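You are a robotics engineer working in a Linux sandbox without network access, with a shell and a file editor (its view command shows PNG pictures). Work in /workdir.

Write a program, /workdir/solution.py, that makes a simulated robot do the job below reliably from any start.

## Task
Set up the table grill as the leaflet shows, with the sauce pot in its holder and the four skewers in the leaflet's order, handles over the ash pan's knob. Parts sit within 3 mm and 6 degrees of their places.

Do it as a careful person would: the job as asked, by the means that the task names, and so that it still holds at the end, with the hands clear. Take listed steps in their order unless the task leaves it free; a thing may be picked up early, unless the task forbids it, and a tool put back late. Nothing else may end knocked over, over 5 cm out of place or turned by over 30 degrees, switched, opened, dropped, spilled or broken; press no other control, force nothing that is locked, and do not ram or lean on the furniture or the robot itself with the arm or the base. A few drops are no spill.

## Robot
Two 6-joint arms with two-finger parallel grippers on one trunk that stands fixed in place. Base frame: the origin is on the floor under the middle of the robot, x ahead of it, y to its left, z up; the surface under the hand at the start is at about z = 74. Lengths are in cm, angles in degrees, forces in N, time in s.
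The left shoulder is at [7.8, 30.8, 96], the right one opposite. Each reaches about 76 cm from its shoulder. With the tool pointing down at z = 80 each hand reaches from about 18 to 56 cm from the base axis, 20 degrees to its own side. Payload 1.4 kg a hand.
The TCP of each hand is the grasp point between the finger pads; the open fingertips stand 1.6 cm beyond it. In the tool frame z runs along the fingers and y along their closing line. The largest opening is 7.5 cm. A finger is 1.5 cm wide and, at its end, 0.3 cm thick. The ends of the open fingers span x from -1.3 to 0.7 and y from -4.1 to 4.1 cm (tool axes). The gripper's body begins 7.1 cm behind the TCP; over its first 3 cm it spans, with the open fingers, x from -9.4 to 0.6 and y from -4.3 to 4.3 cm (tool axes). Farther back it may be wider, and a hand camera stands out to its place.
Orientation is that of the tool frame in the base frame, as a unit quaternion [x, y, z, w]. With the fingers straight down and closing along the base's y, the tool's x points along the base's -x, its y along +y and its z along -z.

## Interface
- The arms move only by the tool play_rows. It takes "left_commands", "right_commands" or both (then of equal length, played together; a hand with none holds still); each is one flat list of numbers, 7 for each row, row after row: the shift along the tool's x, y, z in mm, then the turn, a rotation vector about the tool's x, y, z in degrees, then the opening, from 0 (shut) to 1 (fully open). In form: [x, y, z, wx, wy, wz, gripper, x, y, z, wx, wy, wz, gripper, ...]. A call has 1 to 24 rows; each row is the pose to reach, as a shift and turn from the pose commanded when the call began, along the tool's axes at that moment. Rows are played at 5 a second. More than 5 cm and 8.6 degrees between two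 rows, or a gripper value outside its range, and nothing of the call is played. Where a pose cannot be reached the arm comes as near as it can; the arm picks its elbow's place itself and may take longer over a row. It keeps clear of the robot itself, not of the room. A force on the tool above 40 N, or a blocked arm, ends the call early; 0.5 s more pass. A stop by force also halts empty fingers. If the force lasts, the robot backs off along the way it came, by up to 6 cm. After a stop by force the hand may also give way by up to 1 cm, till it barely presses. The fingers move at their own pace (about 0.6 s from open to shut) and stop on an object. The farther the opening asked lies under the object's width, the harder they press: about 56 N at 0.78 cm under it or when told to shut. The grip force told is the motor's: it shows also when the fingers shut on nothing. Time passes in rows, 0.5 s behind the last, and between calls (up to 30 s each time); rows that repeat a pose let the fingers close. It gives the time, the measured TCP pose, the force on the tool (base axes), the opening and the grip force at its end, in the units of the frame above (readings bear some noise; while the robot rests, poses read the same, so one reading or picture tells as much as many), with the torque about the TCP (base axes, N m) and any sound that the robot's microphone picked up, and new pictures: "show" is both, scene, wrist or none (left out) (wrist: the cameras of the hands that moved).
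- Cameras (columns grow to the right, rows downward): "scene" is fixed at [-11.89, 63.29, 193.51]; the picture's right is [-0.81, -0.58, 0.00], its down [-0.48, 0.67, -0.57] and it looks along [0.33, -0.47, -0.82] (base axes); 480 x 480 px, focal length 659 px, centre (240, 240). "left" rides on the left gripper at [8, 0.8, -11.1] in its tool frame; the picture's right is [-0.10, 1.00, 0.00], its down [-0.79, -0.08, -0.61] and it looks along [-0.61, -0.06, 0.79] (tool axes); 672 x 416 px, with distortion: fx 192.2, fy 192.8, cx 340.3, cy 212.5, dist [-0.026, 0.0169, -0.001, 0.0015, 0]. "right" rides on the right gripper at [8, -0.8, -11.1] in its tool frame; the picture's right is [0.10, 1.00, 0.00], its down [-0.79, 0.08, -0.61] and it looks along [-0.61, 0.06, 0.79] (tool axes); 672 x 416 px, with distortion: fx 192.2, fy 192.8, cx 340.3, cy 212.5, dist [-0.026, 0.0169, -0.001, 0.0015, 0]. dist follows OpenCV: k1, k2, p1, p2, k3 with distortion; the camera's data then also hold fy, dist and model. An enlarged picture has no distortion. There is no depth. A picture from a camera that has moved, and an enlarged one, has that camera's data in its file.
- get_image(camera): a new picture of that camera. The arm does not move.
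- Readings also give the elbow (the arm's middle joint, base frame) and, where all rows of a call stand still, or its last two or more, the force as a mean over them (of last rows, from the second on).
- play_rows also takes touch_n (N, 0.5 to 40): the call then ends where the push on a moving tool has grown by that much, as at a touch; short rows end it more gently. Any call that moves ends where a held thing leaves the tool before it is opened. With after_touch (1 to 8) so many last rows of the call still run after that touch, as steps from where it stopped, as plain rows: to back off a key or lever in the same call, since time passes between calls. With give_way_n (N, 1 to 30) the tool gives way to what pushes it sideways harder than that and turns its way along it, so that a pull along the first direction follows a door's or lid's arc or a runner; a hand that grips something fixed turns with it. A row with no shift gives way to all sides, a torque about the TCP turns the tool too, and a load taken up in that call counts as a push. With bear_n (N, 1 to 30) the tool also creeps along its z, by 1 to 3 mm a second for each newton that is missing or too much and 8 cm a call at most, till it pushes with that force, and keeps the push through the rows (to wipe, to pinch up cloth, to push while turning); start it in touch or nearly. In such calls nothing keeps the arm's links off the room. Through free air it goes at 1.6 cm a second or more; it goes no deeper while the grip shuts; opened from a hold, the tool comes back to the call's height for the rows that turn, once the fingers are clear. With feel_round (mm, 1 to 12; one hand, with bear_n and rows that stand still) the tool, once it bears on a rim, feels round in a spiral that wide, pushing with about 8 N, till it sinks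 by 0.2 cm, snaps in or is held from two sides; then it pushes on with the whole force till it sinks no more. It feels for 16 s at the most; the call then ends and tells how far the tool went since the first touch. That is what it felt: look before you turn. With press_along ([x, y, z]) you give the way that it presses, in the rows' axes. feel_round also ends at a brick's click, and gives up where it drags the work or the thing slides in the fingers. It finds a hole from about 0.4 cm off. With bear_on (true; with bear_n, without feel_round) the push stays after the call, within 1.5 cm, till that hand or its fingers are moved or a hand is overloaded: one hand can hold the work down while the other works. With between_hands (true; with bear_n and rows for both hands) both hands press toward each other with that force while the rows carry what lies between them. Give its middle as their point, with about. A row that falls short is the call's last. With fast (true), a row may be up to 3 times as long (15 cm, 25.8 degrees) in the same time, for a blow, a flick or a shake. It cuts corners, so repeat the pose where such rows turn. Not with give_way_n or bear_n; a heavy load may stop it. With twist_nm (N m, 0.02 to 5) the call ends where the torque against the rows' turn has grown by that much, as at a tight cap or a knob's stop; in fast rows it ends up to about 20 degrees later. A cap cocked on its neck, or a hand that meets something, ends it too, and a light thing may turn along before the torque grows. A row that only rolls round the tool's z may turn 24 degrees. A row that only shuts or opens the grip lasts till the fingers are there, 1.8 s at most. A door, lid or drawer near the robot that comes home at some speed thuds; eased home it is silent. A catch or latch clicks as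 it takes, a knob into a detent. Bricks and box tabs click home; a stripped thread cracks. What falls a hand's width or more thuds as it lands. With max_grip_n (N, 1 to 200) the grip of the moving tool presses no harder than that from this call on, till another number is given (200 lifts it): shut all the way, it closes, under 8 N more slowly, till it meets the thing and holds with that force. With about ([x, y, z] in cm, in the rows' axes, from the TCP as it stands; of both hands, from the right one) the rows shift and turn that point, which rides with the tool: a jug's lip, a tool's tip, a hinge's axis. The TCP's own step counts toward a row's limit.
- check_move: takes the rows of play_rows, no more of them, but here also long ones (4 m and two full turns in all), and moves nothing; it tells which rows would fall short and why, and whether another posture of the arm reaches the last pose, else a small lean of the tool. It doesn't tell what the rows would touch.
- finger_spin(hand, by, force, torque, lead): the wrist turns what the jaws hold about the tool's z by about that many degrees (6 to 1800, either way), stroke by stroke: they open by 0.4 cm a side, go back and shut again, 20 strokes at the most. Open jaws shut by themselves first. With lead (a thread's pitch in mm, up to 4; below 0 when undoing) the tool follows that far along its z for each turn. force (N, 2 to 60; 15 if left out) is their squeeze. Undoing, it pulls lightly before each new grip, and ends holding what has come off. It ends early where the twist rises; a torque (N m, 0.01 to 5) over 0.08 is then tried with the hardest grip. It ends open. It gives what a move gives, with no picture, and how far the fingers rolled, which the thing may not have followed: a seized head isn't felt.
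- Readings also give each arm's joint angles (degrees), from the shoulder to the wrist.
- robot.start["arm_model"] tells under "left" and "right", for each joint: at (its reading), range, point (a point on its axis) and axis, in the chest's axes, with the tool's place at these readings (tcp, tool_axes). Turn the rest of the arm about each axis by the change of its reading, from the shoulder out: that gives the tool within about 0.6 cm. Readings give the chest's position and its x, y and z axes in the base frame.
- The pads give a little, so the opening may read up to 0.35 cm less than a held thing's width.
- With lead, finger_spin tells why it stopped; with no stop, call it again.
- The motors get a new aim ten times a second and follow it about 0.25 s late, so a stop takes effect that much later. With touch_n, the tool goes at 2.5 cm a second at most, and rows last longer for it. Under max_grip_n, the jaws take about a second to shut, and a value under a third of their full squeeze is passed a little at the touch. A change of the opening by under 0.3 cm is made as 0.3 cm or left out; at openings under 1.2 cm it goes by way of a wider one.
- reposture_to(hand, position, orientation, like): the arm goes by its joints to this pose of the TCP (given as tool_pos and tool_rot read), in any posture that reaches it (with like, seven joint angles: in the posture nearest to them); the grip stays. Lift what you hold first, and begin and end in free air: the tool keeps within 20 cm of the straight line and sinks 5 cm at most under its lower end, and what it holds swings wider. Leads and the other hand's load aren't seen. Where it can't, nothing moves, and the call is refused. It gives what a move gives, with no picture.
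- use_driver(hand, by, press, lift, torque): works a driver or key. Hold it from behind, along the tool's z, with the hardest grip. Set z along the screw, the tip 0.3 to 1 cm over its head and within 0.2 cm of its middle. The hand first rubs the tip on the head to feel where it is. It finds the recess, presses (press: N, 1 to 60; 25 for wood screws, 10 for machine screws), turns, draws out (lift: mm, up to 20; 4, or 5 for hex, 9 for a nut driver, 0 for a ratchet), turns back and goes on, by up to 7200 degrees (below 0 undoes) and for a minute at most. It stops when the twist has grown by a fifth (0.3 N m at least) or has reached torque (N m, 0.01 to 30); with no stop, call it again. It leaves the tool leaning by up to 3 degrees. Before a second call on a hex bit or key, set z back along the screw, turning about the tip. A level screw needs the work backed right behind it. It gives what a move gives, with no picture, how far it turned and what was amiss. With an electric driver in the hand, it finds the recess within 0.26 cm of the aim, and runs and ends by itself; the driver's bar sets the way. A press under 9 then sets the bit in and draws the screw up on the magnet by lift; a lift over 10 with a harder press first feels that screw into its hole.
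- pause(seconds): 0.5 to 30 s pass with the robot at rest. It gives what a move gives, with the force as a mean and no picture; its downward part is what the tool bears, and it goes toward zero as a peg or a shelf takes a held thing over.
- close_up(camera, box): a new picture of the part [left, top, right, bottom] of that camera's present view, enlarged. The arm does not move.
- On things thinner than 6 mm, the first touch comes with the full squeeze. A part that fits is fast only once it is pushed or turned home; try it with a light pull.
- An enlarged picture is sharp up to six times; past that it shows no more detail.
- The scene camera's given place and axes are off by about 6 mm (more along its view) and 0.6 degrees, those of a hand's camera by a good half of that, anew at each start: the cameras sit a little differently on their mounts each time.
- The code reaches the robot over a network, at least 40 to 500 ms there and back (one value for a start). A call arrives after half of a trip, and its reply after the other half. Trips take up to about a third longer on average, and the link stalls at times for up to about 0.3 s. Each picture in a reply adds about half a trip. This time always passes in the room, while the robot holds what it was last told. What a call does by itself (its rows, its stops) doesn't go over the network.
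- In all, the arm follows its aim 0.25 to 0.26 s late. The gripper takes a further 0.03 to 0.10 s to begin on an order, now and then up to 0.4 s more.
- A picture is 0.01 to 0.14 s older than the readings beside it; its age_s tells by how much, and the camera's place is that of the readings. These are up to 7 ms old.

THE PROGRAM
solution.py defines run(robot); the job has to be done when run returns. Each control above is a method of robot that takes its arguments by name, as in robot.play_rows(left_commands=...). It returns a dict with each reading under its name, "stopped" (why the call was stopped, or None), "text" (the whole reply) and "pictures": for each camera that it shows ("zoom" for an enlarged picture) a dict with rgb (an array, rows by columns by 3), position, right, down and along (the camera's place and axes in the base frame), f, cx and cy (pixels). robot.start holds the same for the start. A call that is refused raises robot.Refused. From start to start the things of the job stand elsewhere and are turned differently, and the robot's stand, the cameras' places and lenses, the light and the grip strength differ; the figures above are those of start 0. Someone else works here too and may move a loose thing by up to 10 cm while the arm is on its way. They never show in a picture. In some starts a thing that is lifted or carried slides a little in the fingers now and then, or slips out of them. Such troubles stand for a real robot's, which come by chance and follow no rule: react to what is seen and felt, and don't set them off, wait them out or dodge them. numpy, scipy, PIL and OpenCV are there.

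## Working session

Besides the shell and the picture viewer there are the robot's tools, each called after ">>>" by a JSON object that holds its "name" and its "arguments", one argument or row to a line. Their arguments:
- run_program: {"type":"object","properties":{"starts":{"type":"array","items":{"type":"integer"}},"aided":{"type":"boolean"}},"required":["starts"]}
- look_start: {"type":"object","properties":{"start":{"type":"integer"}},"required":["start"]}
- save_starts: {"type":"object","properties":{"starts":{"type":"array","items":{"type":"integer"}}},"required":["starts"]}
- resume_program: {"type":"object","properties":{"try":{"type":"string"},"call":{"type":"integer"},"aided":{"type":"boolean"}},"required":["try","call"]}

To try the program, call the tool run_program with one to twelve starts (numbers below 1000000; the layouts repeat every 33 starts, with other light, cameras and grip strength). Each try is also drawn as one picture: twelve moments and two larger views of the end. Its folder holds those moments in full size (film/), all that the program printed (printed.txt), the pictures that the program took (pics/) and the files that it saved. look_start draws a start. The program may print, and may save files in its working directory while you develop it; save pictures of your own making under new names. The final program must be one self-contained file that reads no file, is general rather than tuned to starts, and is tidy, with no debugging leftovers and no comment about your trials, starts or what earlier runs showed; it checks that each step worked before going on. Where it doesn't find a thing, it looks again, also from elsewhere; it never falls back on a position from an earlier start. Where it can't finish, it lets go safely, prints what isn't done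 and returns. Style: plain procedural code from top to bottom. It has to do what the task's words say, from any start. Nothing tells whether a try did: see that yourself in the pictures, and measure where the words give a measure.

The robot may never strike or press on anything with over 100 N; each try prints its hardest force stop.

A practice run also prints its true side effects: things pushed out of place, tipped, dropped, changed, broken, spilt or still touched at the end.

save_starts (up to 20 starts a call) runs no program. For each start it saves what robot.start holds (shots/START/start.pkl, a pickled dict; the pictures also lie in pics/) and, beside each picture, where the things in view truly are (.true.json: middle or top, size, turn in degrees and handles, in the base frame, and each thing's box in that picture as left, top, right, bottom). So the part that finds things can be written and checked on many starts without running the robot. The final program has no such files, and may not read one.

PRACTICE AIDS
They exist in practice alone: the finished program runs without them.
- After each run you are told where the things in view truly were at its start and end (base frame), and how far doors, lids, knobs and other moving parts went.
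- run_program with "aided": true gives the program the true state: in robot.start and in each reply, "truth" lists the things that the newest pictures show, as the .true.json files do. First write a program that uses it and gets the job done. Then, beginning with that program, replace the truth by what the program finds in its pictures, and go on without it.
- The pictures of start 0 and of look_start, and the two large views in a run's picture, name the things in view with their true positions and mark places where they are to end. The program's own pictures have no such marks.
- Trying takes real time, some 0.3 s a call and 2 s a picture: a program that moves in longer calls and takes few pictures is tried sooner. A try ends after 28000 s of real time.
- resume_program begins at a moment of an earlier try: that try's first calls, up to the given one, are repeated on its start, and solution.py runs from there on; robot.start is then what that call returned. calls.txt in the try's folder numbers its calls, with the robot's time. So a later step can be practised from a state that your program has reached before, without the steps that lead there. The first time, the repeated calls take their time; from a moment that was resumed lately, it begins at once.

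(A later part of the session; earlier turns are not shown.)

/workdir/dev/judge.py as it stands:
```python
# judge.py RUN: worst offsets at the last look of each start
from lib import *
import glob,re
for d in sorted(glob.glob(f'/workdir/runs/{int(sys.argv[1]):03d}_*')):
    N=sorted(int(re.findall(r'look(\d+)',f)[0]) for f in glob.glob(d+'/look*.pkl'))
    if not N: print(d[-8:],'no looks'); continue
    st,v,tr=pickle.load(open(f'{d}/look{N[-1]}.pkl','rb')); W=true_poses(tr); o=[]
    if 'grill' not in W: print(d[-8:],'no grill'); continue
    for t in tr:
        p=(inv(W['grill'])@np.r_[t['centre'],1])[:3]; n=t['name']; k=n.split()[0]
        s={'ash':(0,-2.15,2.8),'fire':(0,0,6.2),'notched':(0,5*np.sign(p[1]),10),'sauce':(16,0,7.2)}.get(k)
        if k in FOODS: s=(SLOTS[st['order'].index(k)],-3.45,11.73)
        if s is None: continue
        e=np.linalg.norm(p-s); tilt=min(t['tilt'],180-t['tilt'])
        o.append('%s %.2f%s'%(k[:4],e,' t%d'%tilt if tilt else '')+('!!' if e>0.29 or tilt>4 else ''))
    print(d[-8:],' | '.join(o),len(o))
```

>>> {"name": "run_program", "arguments": {
  "starts": [231,232,234,250,251,252,253,254,255,256,257,258],
  "aided": true
}}

```text
start 231: the program ran to its end; ended at 1605 s after 654 calls; force stops 0; side effects: none; picture: runs/038_start231/film.png
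truly, at the start (base frame, cm): table grill middle [45.3, -13.5, 78.6], turned -89.0 degrees; ash pan middle [34.4, 17.0, 75.4], turned -164.0 degrees; fire grate middle [65.2, 10.8, 75.6], turned 103.0 degrees; notched rail middle [35.1, 35.5, 77.4], turned 3.0 degrees; notched rail middle [35.3, 31.1, 77.4], turned 3.0 degrees; sausage skewer middle [42.1, -46.2, 77.3], turned -79.0 degrees; maize skewer middle [40.3, -36.7, 77.3], turned -79.0 degrees; pepper skewer middle [43.0, -50.9, 77.3], turned -79.0 degrees; cheese skewer middle [41.2, -41.4, 77.3], turned -79.0 degrees; sauce pot middle [28.0, -3.9, 76.2], turned 14.0 degrees; skewer rest middle [45.0, -43.2, 76.3], turned -79.0 degrees; rail stand middle [35.2, 33.3, 75.0], turned -87.0 degrees
truly, at the end (base frame, cm): table grill middle [47.2, -10.3, 78.6], turned -71.0 degrees; ash pan middle [44.0, -8.0, 76.8], turned -71.0 degrees; fire grate middle [46.2, -7.4, 80.2], turned 109.0 degrees; notched rail middle [41.5, -9.1, 84.0], turned -71.0 degrees; notched rail middle [50.8, -5.8, 84.0], turned -70.0 degrees; sausage skewer middle [40.5, -1.8, 85.7], turned -71.0 degrees; maize skewer middle [42.1, -6.3, 85.7], turned -70.0 degrees; pepper skewer middle [43.7, -10.8, 85.7], turned -71.0 degrees; cheese skewer middle [45.3, -15.3, 85.7], turned -70.0 degrees; sauce pot middle [51.6, -22.4, 81.2], turned -176.0 degrees; rail stand middle [34.9, 33.3, 75.0], turned -87.0 degrees; skewer rest middle [45.0, -43.1, 76.3], turned -79.0 degrees
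Setback: the pot is not seen where it was
The grill is set up.

start 232: the program ran to its end; ended at 1337 s after 559 calls; force stops 0; side effects: none; picture: runs/038_start232/film.png
truly, at the start (base frame, cm): table grill middle [48.1, -8.3, 78.6], turned 6.0 degrees; ash pan middle [43.5, 12.2, 75.4], turned -78.0 degrees; fire grate middle [65.5, 13.6, 75.6], turned -171.0 degrees; notched rail middle [52.1, 32.6, 77.4], turned -12.0 degrees; notched rail middle [51.1, 28.3, 77.4], turned -12.0 degrees; sausage skewer middle [46.4, -53.2, 77.3], turned -92.0 degrees; maize skewer middle [46.7, -43.6, 77.3], turned -92.0 degrees; pepper skewer middle [46.3, -58.0, 77.3], turned -92.0 degrees; cheese skewer middle [46.6, -48.4, 77.3], turned -92.0 degrees; sauce pot middle [47.8, -20.8, 76.2], turned -95.0 degrees; rail stand middle [51.6, 30.5, 75.0], turned -102.0 degrees; skewer rest middle [50.0, -50.9, 76.3], turned -92.0 degrees
truly, at the end (base frame, cm): table grill middle [47.2, -3.2, 78.6], turned -57.0 degrees; ash pan middle [43.8, -1.9, 76.8], turned -57.0 degrees; fire grate middle [45.6, -0.7, 80.2], turned 123.0 degrees; notched rail middle [49.7, 2.1, 84.0], turned -57.0 degrees; notched rail middle [41.3, -3.3, 84.0], turned -57.0 degrees; sausage skewer middle [38.8, 3.5, 85.7], turned -57.0 degrees; maize skewer middle [41.3, -0.5, 85.7], turned -57.0 degrees; pepper skewer middle [43.9, -4.6, 85.7], turned -57.0 degrees; cheese skewer middle [46.5, -8.5, 85.7], turned -57.0 degrees; sauce pot middle [54.2, -14.0, 81.2], turned -84.0 degrees; skewer rest middle [49.9, -50.9, 76.3], turned -92.0 degrees; rail stand middle [50.9, 30.5, 75.0], turned -102.0 degrees
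The grill is set up.

start 234: the program ran to its end; ended at 1233 s after 558 calls; force stops 0; side effects: none; picture: runs/038_start234/film.png
truly, at the start (base frame, cm): table grill middle [45.7, -3.5, 78.6], turned 178.0 degrees; ash pan middle [34.6, 27.5, 75.4], turned 179.0 degrees; fire grate middle [55.8, 25.7, 75.6], turned 9.0 degrees; notched rail middle [40.7, 46.9, 77.4], turned 6.0 degrees; notched rail middle [41.1, 42.5, 77.4], turned 6.0 degrees; sausage skewer middle [40.4, -38.2, 77.3], turned -121.0 degrees; maize skewer middle [45.3, -30.0, 77.3], turned -121.0 degrees; pepper skewer middle [37.9, -42.4, 77.3], turned -121.0 degrees; cheese skewer middle [42.8, -34.1, 77.3], turned -121.0 degrees; sauce pot middle [38.6, 10.3, 76.2], turned 7.0 degrees; rail stand middle [40.9, 44.7, 75.0], turned -84.0 degrees; skewer rest middle [44.6, -37.9, 76.3], turned -121.0 degrees
truly, at the end (base frame, cm): table grill middle [45.6, -9.8, 78.6], turned -60.0 degrees; ash pan middle [42.3, -8.4, 76.8], turned -60.0 degrees; fire grate middle [44.2, -7.3, 80.2], turned -60.0 degrees; notched rail middle [39.8, -9.7, 84.0], turned -60.0 degrees; notched rail middle [48.5, -4.7, 84.0], turned -60.0 degrees; sausage skewer middle [37.5, -2.7, 85.7], turned -60.0 degrees; maize skewer middle [39.9, -6.9, 85.7], turned -60.0 degrees; pepper skewer middle [42.3, -11.0, 85.7], turned -60.0 degrees; cheese skewer middle [44.6, -15.2, 85.7], turned -60.0 degrees; sauce pot middle [52.3, -21.0, 81.2], turned 96.0 degrees; rail stand middle [40.6, 44.6, 75.0], turned -85.0 degrees; skewer rest middle [44.6, -37.9, 76.3], turned -121.0 degrees
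The grill is set up.

start 250: the program ran to its end; ended at 1321 s after 589 calls; force stops 0; side effects: none; picture: runs/038_start250/film.png
truly, at the start (base frame, cm): table grill middle [48.9, 4.7, 78.6], turned 2.0 degrees; ash pan middle [40.8, 22.2, 75.4], turned 5.0 degrees; fire grate middle [64.1, 27.3, 75.6], turned -16.0 degrees; notched rail middle [48.1, 51.1, 77.4], turned -17.0 degrees; notched rail middle [46.7, 46.9, 77.4], turned -17.0 degrees; sausage skewer middle [50.2, -22.2, 77.3], turned -98.0 degrees; maize skewer middle [51.6, -12.7, 77.3], turned -98.0 degrees; pepper skewer middle [49.6, -27.0, 77.3], turned -98.0 degrees; cheese skewer middle [50.9, -17.4, 77.3], turned -98.0 degrees; sauce pot middle [34.1, -10.0, 76.2], turned -155.0 degrees; rail stand middle [47.4, 49.0, 75.0], turned -107.0 degrees; skewer rest middle [54.0, -20.3, 76.3], turned -98.0 degrees
truly, at the end (base frame, cm): table grill middle [43.5, 10.7, 78.6], turned -58.0 degrees; ash pan middle [40.1, 12.1, 76.8], turned -58.0 degrees; fire grate middle [41.8, 13.2, 80.2], turned -58.0 degrees; notched rail middle [46.2, 15.9, 84.0], turned -58.0 degrees; notched rail middle [37.6, 10.6, 84.0], turned -58.0 degrees; sausage skewer middle [35.1, 17.4, 85.7], turned -58.0 degrees; maize skewer middle [37.7, 13.4, 85.7], turned -58.0 degrees; pepper skewer middle [40.2, 9.4, 85.7], turned -58.0 degrees; cheese skewer middle [42.7, 5.2, 85.7], turned -58.0 degrees; sauce pot middle [50.5, -0.2, 81.2], turned -119.0 degrees; rail stand middle [47.2, 48.8, 75.0], turned -108.0 degrees
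Setback: the ash pan is not seen where it was
The grill is set up.

start 251: the program ran to its end; ended at 1343 s after 566 calls; force stops 0; side effects: none; picture: runs/038_start251/film.png
truly, at the start (base frame, cm): table grill middle [46.9, -33.2, 78.6], turned -80.0 degrees; ash pan middle [38.9, -4.0, 75.4], turned 91.0 degrees; fire grate middle [59.1, -4.1, 75.6], turned -97.0 degrees; notched rail middle [55.1, 16.1, 77.4], turned 6.0 degrees; notched rail middle [55.6, 11.7, 77.4], turned 6.0 degrees; sausage skewer middle [34.1, -66.9, 77.3], turned -85.0 degrees; maize skewer middle [33.2, -57.3, 77.3], turned -85.0 degrees; pepper skewer middle [34.6, -71.6, 77.3], turned -85.0 degrees; cheese skewer middle [33.7, -62.1, 77.3], turned -85.0 degrees; sauce pot middle [30.8, -42.1, 76.2], turned 153.0 degrees; skewer rest middle [37.3, -64.1, 76.3], turned -85.0 degrees; rail stand middle [55.3, 13.9, 75.0], turned -84.0 degrees
truly, at the end (base frame, cm): table grill middle [43.5, -20.4, 78.6], turned -60.0 degrees; ash pan middle [40.2, -19.0, 76.8], turned -60.0 degrees; fire grate middle [41.9, -17.9, 80.2], turned 120.0 degrees; notched rail middle [46.3, -15.2, 84.0], turned -60.0 degrees; notched rail middle [37.6, -20.3, 84.0], turned -60.0 degrees; sausage skewer middle [35.2, -13.3, 85.8], turned -60.0 degrees; maize skewer middle [37.8, -17.3, 85.8], turned -60.0 degrees; pepper skewer middle [40.1, -21.5, 85.8], turned -60.0 degrees; cheese skewer middle [42.5, -25.7, 85.8], turned -60.0 degrees; sauce pot middle [50.2, -31.6, 81.2], turned -104.0 degrees; skewer rest middle [37.3, -64.1, 76.3], turned -85.0 degrees
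Setback: the ash pan is not seen where it was
The grill is set up.

start 252: the program ran to its end; ended at 1438 s after 606 calls; force stops 0; side effects: none; picture: runs/038_start252/film.png
truly, at the start (base frame, cm): table grill middle [46.8, -17.1, 78.6], turned -106.0 degrees; ash pan middle [47.7, 9.8, 75.4], turned -90.0 degrees; fire grate middle [67.1, 1.9, 75.6], turned 103.0 degrees; notched rail middle [49.0, 29.9, 77.4], turned 20.0 degrees; notched rail middle [50.5, 25.8, 77.4], turned 20.0 degrees; sausage skewer middle [47.3, -51.8, 77.3], turned -85.0 degrees; maize skewer middle [46.5, -42.2, 77.3], turned -85.0 degrees; pepper skewer middle [47.8, -56.6, 77.3], turned -85.0 degrees; cheese skewer middle [46.9, -47.0, 77.3], turned -85.0 degrees; sauce pot middle [51.6, -67.7, 76.2], turned 150.0 degrees; rail stand middle [49.8, 27.9, 75.0], turned -70.0 degrees; skewer rest middle [50.6, -49.1, 76.3], turned -85.0 degrees
truly, at the end (base frame, cm): table grill middle [44.1, -17.0, 78.6], turned -84.0 degrees; ash pan middle [41.6, -14.0, 76.8], turned -84.0 degrees; fire grate middle [43.7, -14.1, 80.2], turned 96.0 degrees; notched rail middle [38.9, -14.6, 84.0], turned -84.0 degrees; notched rail middle [48.8, -13.5, 84.0], turned -84.0 degrees; sausage skewer middle [39.5, -7.2, 85.7], turned -84.0 degrees; maize skewer middle [40.1, -12.1, 85.7], turned -84.0 degrees; pepper skewer middle [40.5, -16.8, 85.7], turned -84.0 degrees; cheese skewer middle [41.1, -21.5, 85.7], turned -84.0 degrees; sauce pot middle [45.5, -29.8, 81.2], turned -136.0 degrees; rail stand middle [49.0, 27.8, 75.0], turned -70.0 degrees; skewer rest middle [50.5, -49.1, 76.3], turned -85.0 degrees
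Setback: the ash pan has slipped out of the fingers
The grill is set up.

start 253: the program ran to its end; ended at 1185 s after 566 calls; force stops 0; side effects: none; picture: runs/038_start253/film.png
truly, at the start (base frame, cm): table grill middle [51.3, -23.9, 78.6], turned 167.0 degrees; ash pan middle [40.9, 1.0, 75.4], turned 30.0 degrees; fire grate middle [67.5, -3.9, 75.6], turned 2.0 degrees; notched rail middle [48.0, 20.0, 77.4], turned 0.0 degrees; notched rail middle [48.0, 15.6, 77.4], turned 0.0 degrees; sausage skewer middle [45.5, -60.7, 77.3], turned -90.0 degrees; maize skewer middle [45.5, -51.1, 77.3], turned -90.0 degrees; pepper skewer middle [45.5, -65.5, 77.3], turned -90.0 degrees; cheese skewer middle [45.5, -55.9, 77.3], turned -90.0 degrees; sauce pot middle [55.3, -38.7, 76.2], turned 144.0 degrees; rail stand middle [48.0, 17.8, 75.0], turned -90.0 degrees; skewer rest middle [49.0, -58.3, 76.3], turned -90.0 degrees
truly, at the end (base frame, cm): table grill middle [44.5, -26.4, 78.6], turned -54.0 degrees; ash pan middle [41.1, -25.3, 76.8], turned -54.0 degrees; fire grate middle [42.7, -23.9, 80.2], turned -54.0 degrees; notched rail middle [46.7, -21.0, 84.0], turned -54.0 degrees; notched rail middle [38.7, -26.8, 84.0], turned -54.0 degrees; sausage skewer middle [35.7, -20.1, 85.7], turned -54.0 degrees; maize skewer middle [38.5, -23.9, 85.7], turned -54.0 degrees; pepper skewer middle [41.2, -27.8, 85.7], turned -54.0 degrees; cheese skewer middle [44.2, -31.8, 85.7], turned -54.0 degrees; sauce pot middle [52.3, -36.8, 81.2], turned 78.0 degrees; skewer rest middle [49.0, -58.3, 76.3], turned -90.0 degrees; rail stand middle [46.5, 18.1, 75.0], turned -90.0 degrees
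The grill is set up.

start 254: the program ran to its end; ended at 1380 s after 656 calls; force stops 0; side effects: none; picture: runs/038_start254/film.png
truly, at the start (base frame, cm): table grill middle [42.2, -9.4, 78.6], turned 175.0 degrees; ash pan middle [32.0, 10.6, 75.4], turned -109.0 degrees; fire grate middle [59.7, 13.5, 75.6], turned -38.0 degrees; notched rail middle [43.6, 33.6, 77.4], turned 8.0 degrees; notched rail middle [44.3, 29.2, 77.4], turned 8.0 degrees; sausage skewer middle [30.6, -52.8, 77.3], turned -103.0 degrees; maize skewer middle [31.0, -29.5, 75.4], turned -48.0 degrees; pepper skewer middle [29.5, -57.4, 77.3], turned -103.0 degrees; cheese skewer middle [31.7, -48.1, 77.3], turned -103.0 degrees; sauce pot middle [50.2, -35.9, 76.2], turned -6.0 degrees; skewer rest middle [34.5, -51.2, 76.3], turned -103.0 degrees; rail stand middle [43.9, 31.4, 75.0], turned -82.0 degrees
truly, at the end (base frame, cm): table grill middle [43.1, -14.9, 78.6], turned -43.0 degrees; ash pan middle [39.6, -14.5, 76.8], turned -43.0 degrees; fire grate middle [40.9, -12.9, 80.2], turned -43.0 degrees; notched rail middle [44.2, -9.2, 84.0], turned -43.0 degrees; notched rail middle [37.4, -16.4, 84.0], turned -43.0 degrees; sausage skewer middle [33.2, -10.4, 85.7], turned -43.0 degrees; maize skewer middle [36.8, -13.7, 85.7], turned 137.0 degrees; pepper skewer middle [40.2, -16.9, 85.7], turned -43.0 degrees; cheese skewer middle [43.7, -20.2, 85.7], turned -43.0 degrees; sauce pot middle [52.7, -23.7, 81.2], turned -5.0 degrees; skewer rest middle [34.5, -51.2, 76.3], turned -103.0 degrees; rail stand middle [43.3, 31.3, 75.0], turned -82.0 degrees
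The grill is set up.

start 255: the program ran to its end; ended at 1351 s after 653 calls; force stops 0; side effects: none; picture: runs/038_start255/film.png
truly, at the start (base frame, cm): table grill middle [48.5, 2.2, 78.6], turned 11.0 degrees; ash pan middle [38.8, 24.9, 75.4], turned 108.0 degrees; fire grate middle [62.9, 26.8, 75.6], turned -146.0 degrees; notched rail middle [50.0, 46.2, 77.4], turned -2.0 degrees; notched rail middle [49.9, 41.8, 77.4], turned -2.0 degrees; sausage skewer middle [48.7, -23.0, 77.3], turned -97.0 degrees; maize skewer middle [49.9, -13.4, 77.3], turned -97.0 degrees; pepper skewer middle [48.1, -27.7, 77.3], turned -97.0 degrees; cheese skewer middle [49.3, -18.2, 77.3], turned -97.0 degrees; sauce pot middle [32.9, -14.1, 76.2], turned -120.0 degrees; rail stand middle [49.9, 44.0, 75.0], turned -92.0 degrees; skewer rest middle [52.4, -21.0, 76.3], turned -97.0 degrees
truly, at the end (base frame, cm): table grill middle [40.8, 3.7, 78.6], turned -129.0 degrees; ash pan middle [41.1, 7.5, 76.8], turned -129.0 degrees; fire grate middle [42.7, 6.1, 80.2], turned -129.0 degrees; notched rail middle [38.7, 9.2, 84.0], turned 51.0 degrees; notched rail middle [46.6, 2.9, 84.0], turned -129.0 degrees; sausage skewer middle [44.5, 13.9, 85.7], turned -129.0 degrees; maize skewer middle [41.5, 10.1, 85.7], turned -130.0 degrees; pepper skewer middle [38.5, 6.4, 85.7], turned -130.0 degrees; cheese skewer middle [35.5, 2.6, 85.7], turned -130.0 degrees; sauce pot middle [32.8, -6.3, 81.2], turned -102.0 degrees; rail stand middle [50.2, 44.0, 75.0], turned -92.0 degrees; skewer rest middle [52.4, -21.0, 76.3], turned -97.0 degrees
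The grill is set up.

start 256: the program ran to its end; ended at 1212 s after 546 calls; force stops 0; side effects: none; picture: runs/038_start256/film.png
truly, at the start (base frame, cm): table grill middle [50.0, -8.0, 78.6], turned -90.0 degrees; ash pan middle [38.1, 23.8, 75.4], turned -90.0 degrees; fire grate middle [63.4, 21.0, 75.6], turned -57.0 degrees; notched rail middle [48.0, 40.0, 77.4], turned 0.0 degrees; notched rail middle [48.0, 35.6, 77.4], turned 0.0 degrees; sausage skewer middle [45.6, -40.7, 77.3], turned -90.0 degrees; maize skewer middle [45.6, -31.1, 77.3], turned -90.0 degrees; pepper skewer middle [45.6, -45.5, 77.3], turned -90.0 degrees; cheese skewer middle [45.6, -35.9, 77.3], turned -90.0 degrees; sauce pot middle [32.7, -14.9, 76.2], turned 158.0 degrees; rail stand middle [48.0, 37.8, 75.0], turned -90.0 degrees; skewer rest middle [49.0, -38.3, 76.3], turned -90.0 degrees
truly, at the end (base frame, cm): table grill middle [46.9, -4.5, 78.6], turned -72.0 degrees; ash pan middle [43.9, -2.1, 76.8], turned -72.0 degrees; fire grate middle [46.1, -1.5, 80.2], turned -72.0 degrees; notched rail middle [50.8, -0.1, 84.0], turned -72.0 degrees; notched rail middle [41.2, -3.2, 84.0], turned -72.0 degrees; sausage skewer middle [40.5, 4.2, 85.7], turned -72.0 degrees; maize skewer middle [41.9, -0.4, 85.7], turned -72.0 degrees; pepper skewer middle [43.5, -5.0, 85.7], turned -72.0 degrees; cheese skewer middle [44.9, -9.5, 85.7], turned -72.0 degrees; sauce pot middle [50.9, -16.8, 81.2], turned -28.0 degrees; rail stand middle [47.5, 37.7, 75.0], turned -90.0 degrees; skewer rest middle [49.0, -38.3, 76.3], turned -90.0 degrees
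The grill is set up.

start 257: the program ran to its end; ended at 1473 s after 666 calls; force stops 0; side effects: none; picture: runs/038_start257/film.png
truly, at the start (base frame, cm): table grill middle [57.2, -24.2, 78.6], turned -90.0 degrees; ash pan middle [51.7, 6.4, 75.4], turned 8.0 degrees; fire grate middle [74.3, 4.9, 75.6], turned 177.0 degrees; notched rail middle [54.2, 24.5, 77.4], turned -7.0 degrees; notched rail middle [53.7, 20.2, 77.4], turned -7.0 degrees; sausage skewer middle [46.9, -59.1, 77.3], turned -110.0 degrees; maize skewer middle [50.2, -50.0, 77.3], turned -110.0 degrees; pepper skewer middle [45.3, -63.6, 77.3], turned -110.0 degrees; cheese skewer middle [48.5, -54.6, 77.3], turned -110.0 degrees; sauce pot middle [43.9, -36.2, 76.2], turned 112.0 degrees; rail stand middle [53.9, 22.3, 75.0], turned -97.0 degrees
truly, at the end (base frame, cm): table grill middle [49.5, -16.0, 78.6], turned -70.0 degrees; ash pan middle [46.5, -13.9, 76.8], turned -70.0 degrees; fire grate middle [48.4, -13.1, 80.2], turned 110.0 degrees; notched rail middle [43.8, -14.7, 84.0], turned -71.0 degrees; notched rail middle [53.2, -11.4, 84.0], turned -71.0 degrees; sausage skewer middle [42.8, -7.4, 85.7], turned -71.0 degrees; maize skewer middle [44.4, -11.9, 85.7], turned -71.0 degrees; pepper skewer middle [46.0, -16.5, 85.7], turned -71.0 degrees; cheese skewer middle [47.6, -21.0, 85.7], turned -71.0 degrees; sauce pot middle [54.0, -28.2, 81.2], turned 86.0 degrees; skewer rest middle [51.0, -58.0, 76.3], turned -110.0 degrees; rail stand middle [52.3, 22.6, 75.0], turned -97.0 degrees
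The grill is set up.

start 258: the program ran to its end; ended at 1294 s after 566 calls; force stops 0; side effects: none; picture: runs/038_start258/film.png
truly, at the start (base frame, cm): table grill middle [47.0, -12.5, 78.6], turned -161.0 degrees; ash pan middle [36.6, 10.4, 75.4], turned 82.0 degrees; fire grate middle [53.5, 11.0, 75.6], turned -90.0 degrees; notched rail middle [41.9, 32.7, 77.4], turned 18.0 degrees; notched rail middle [43.3, 28.5, 77.4], turned 18.0 degrees; sausage skewer middle [36.1, -53.1, 77.3], turned -79.0 degrees; maize skewer middle [34.3, -43.7, 77.3], turned -79.0 degrees; pepper skewer middle [37.0, -57.8, 77.3], turned -79.0 degrees; cheese skewer middle [35.2, -48.4, 77.3], turned -79.0 degrees; sauce pot middle [51.6, -32.4, 76.2], turned -96.0 degrees; rail stand middle [42.6, 30.6, 75.0], turned -72.0 degrees; skewer rest middle [39.0, -50.1, 76.3], turned -79.0 degrees
truly, at the end (base frame, cm): table grill middle [44.1, -14.6, 78.6], turned -39.0 degrees; ash pan middle [40.5, -14.5, 76.8], turned -39.0 degrees; fire grate middle [41.7, -12.8, 80.2], turned -39.0 degrees; notched rail middle [38.5, -16.6, 84.0], turned -39.0 degrees; notched rail middle [44.9, -8.8, 84.0], turned -40.0 degrees; sausage skewer middle [34.0, -10.7, 85.7], turned -40.0 degrees; maize skewer middle [37.6, -13.8, 85.7], turned -40.0 degrees; pepper skewer middle [41.3, -16.9, 85.7], turned -40.0 degrees; cheese skewer middle [45.0, -19.9, 85.7], turned -40.0 degrees; sauce pot middle [54.2, -22.9, 81.2], turned 69.0 degrees; skewer rest middle [39.0, -50.1, 76.3], turned -79.0 degrees; rail stand middle [42.0, 30.5, 75.0], turned -72.0 degrees
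The grill is set up.
```

```bash
cd /workdir && dev/py judge.py 38
```

```text
start231 ash 0.21 | fire 0.02 | notc 0.06 | notc 0.14 | saus 0.13 | maiz 0.08 | pepp 0.04 | chee 0.06 | sauc 0.23 9
start232 ash 0.11 | fire 0.08 | notc 0.04 | notc 0.08 | saus 0.08 | maiz 0.05 | pepp 0.09 | chee 0.09 | sauc 0.08 9
start234 ash 0.19 | fire 0.19 | notc 0.07 | notc 0.10 | saus 0.06 | maiz 0.10 | pepp 0.05 | chee 0.12 | sauc 0.23 9
start250 ash 0.06 | fire 0.12 | notc 0.08 | notc 0.06 | saus 0.17 | maiz 0.10 | pepp 0.05 | chee 0.17 | sauc 0.16 9
start251 ash 0.19 | fire 0.16 | notc 0.06 t1 | notc 0.06 | saus 0.21 | maiz 0.13 | pepp 0.13 | chee 0.11 | sauc 0.23 9
start252 ash 0.20 | fire 0.16 | notc 0.14 | notc 0.07 | saus 0.11 | maiz 0.16 | pepp 0.14 | chee 0.03 | sauc 0.09 9
start253 ash 0.17 | fire 0.03 | notc 0.05 | notc 0.08 | saus 0.05 | maiz 0.12 | pepp 0.17 | chee 0.06 | sauc 0.20 9
start254 ash 0.22 | fire 0.09 | notc 0.09 | notc 0.10 | saus 0.07 | maiz 0.05 | pepp 0.11 | chee 0.10 | sauc 0.13 9
start255 ash 0.09 | fire 0.04 | notc 0.13 | notc 0.02 | saus 0.10 | maiz 0.06 | pepp 0.05 | chee 0.06 | sauc 0.16 9
start256 ash 0.16 | fire 0.17 | notc 0.10 | notc 0.06 | saus 0.06 | maiz 0.05 | pepp 0.10 | chee 0.03 | sauc 0.02 9
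start257 ash 0.07 | fire 0.07 | notc 0.15 | notc 0.05 | saus 0.16 | maiz 0.16 | pepp 0.08 | chee 0.12 | sauc 0.08 9
start258 ash 0.19 | fire 0.12 | notc 0.09 | notc 0.02 | saus 0.14 | maiz 0.11 | pepp 0.13 | chee 0.16 | sauc 0.15 9
```

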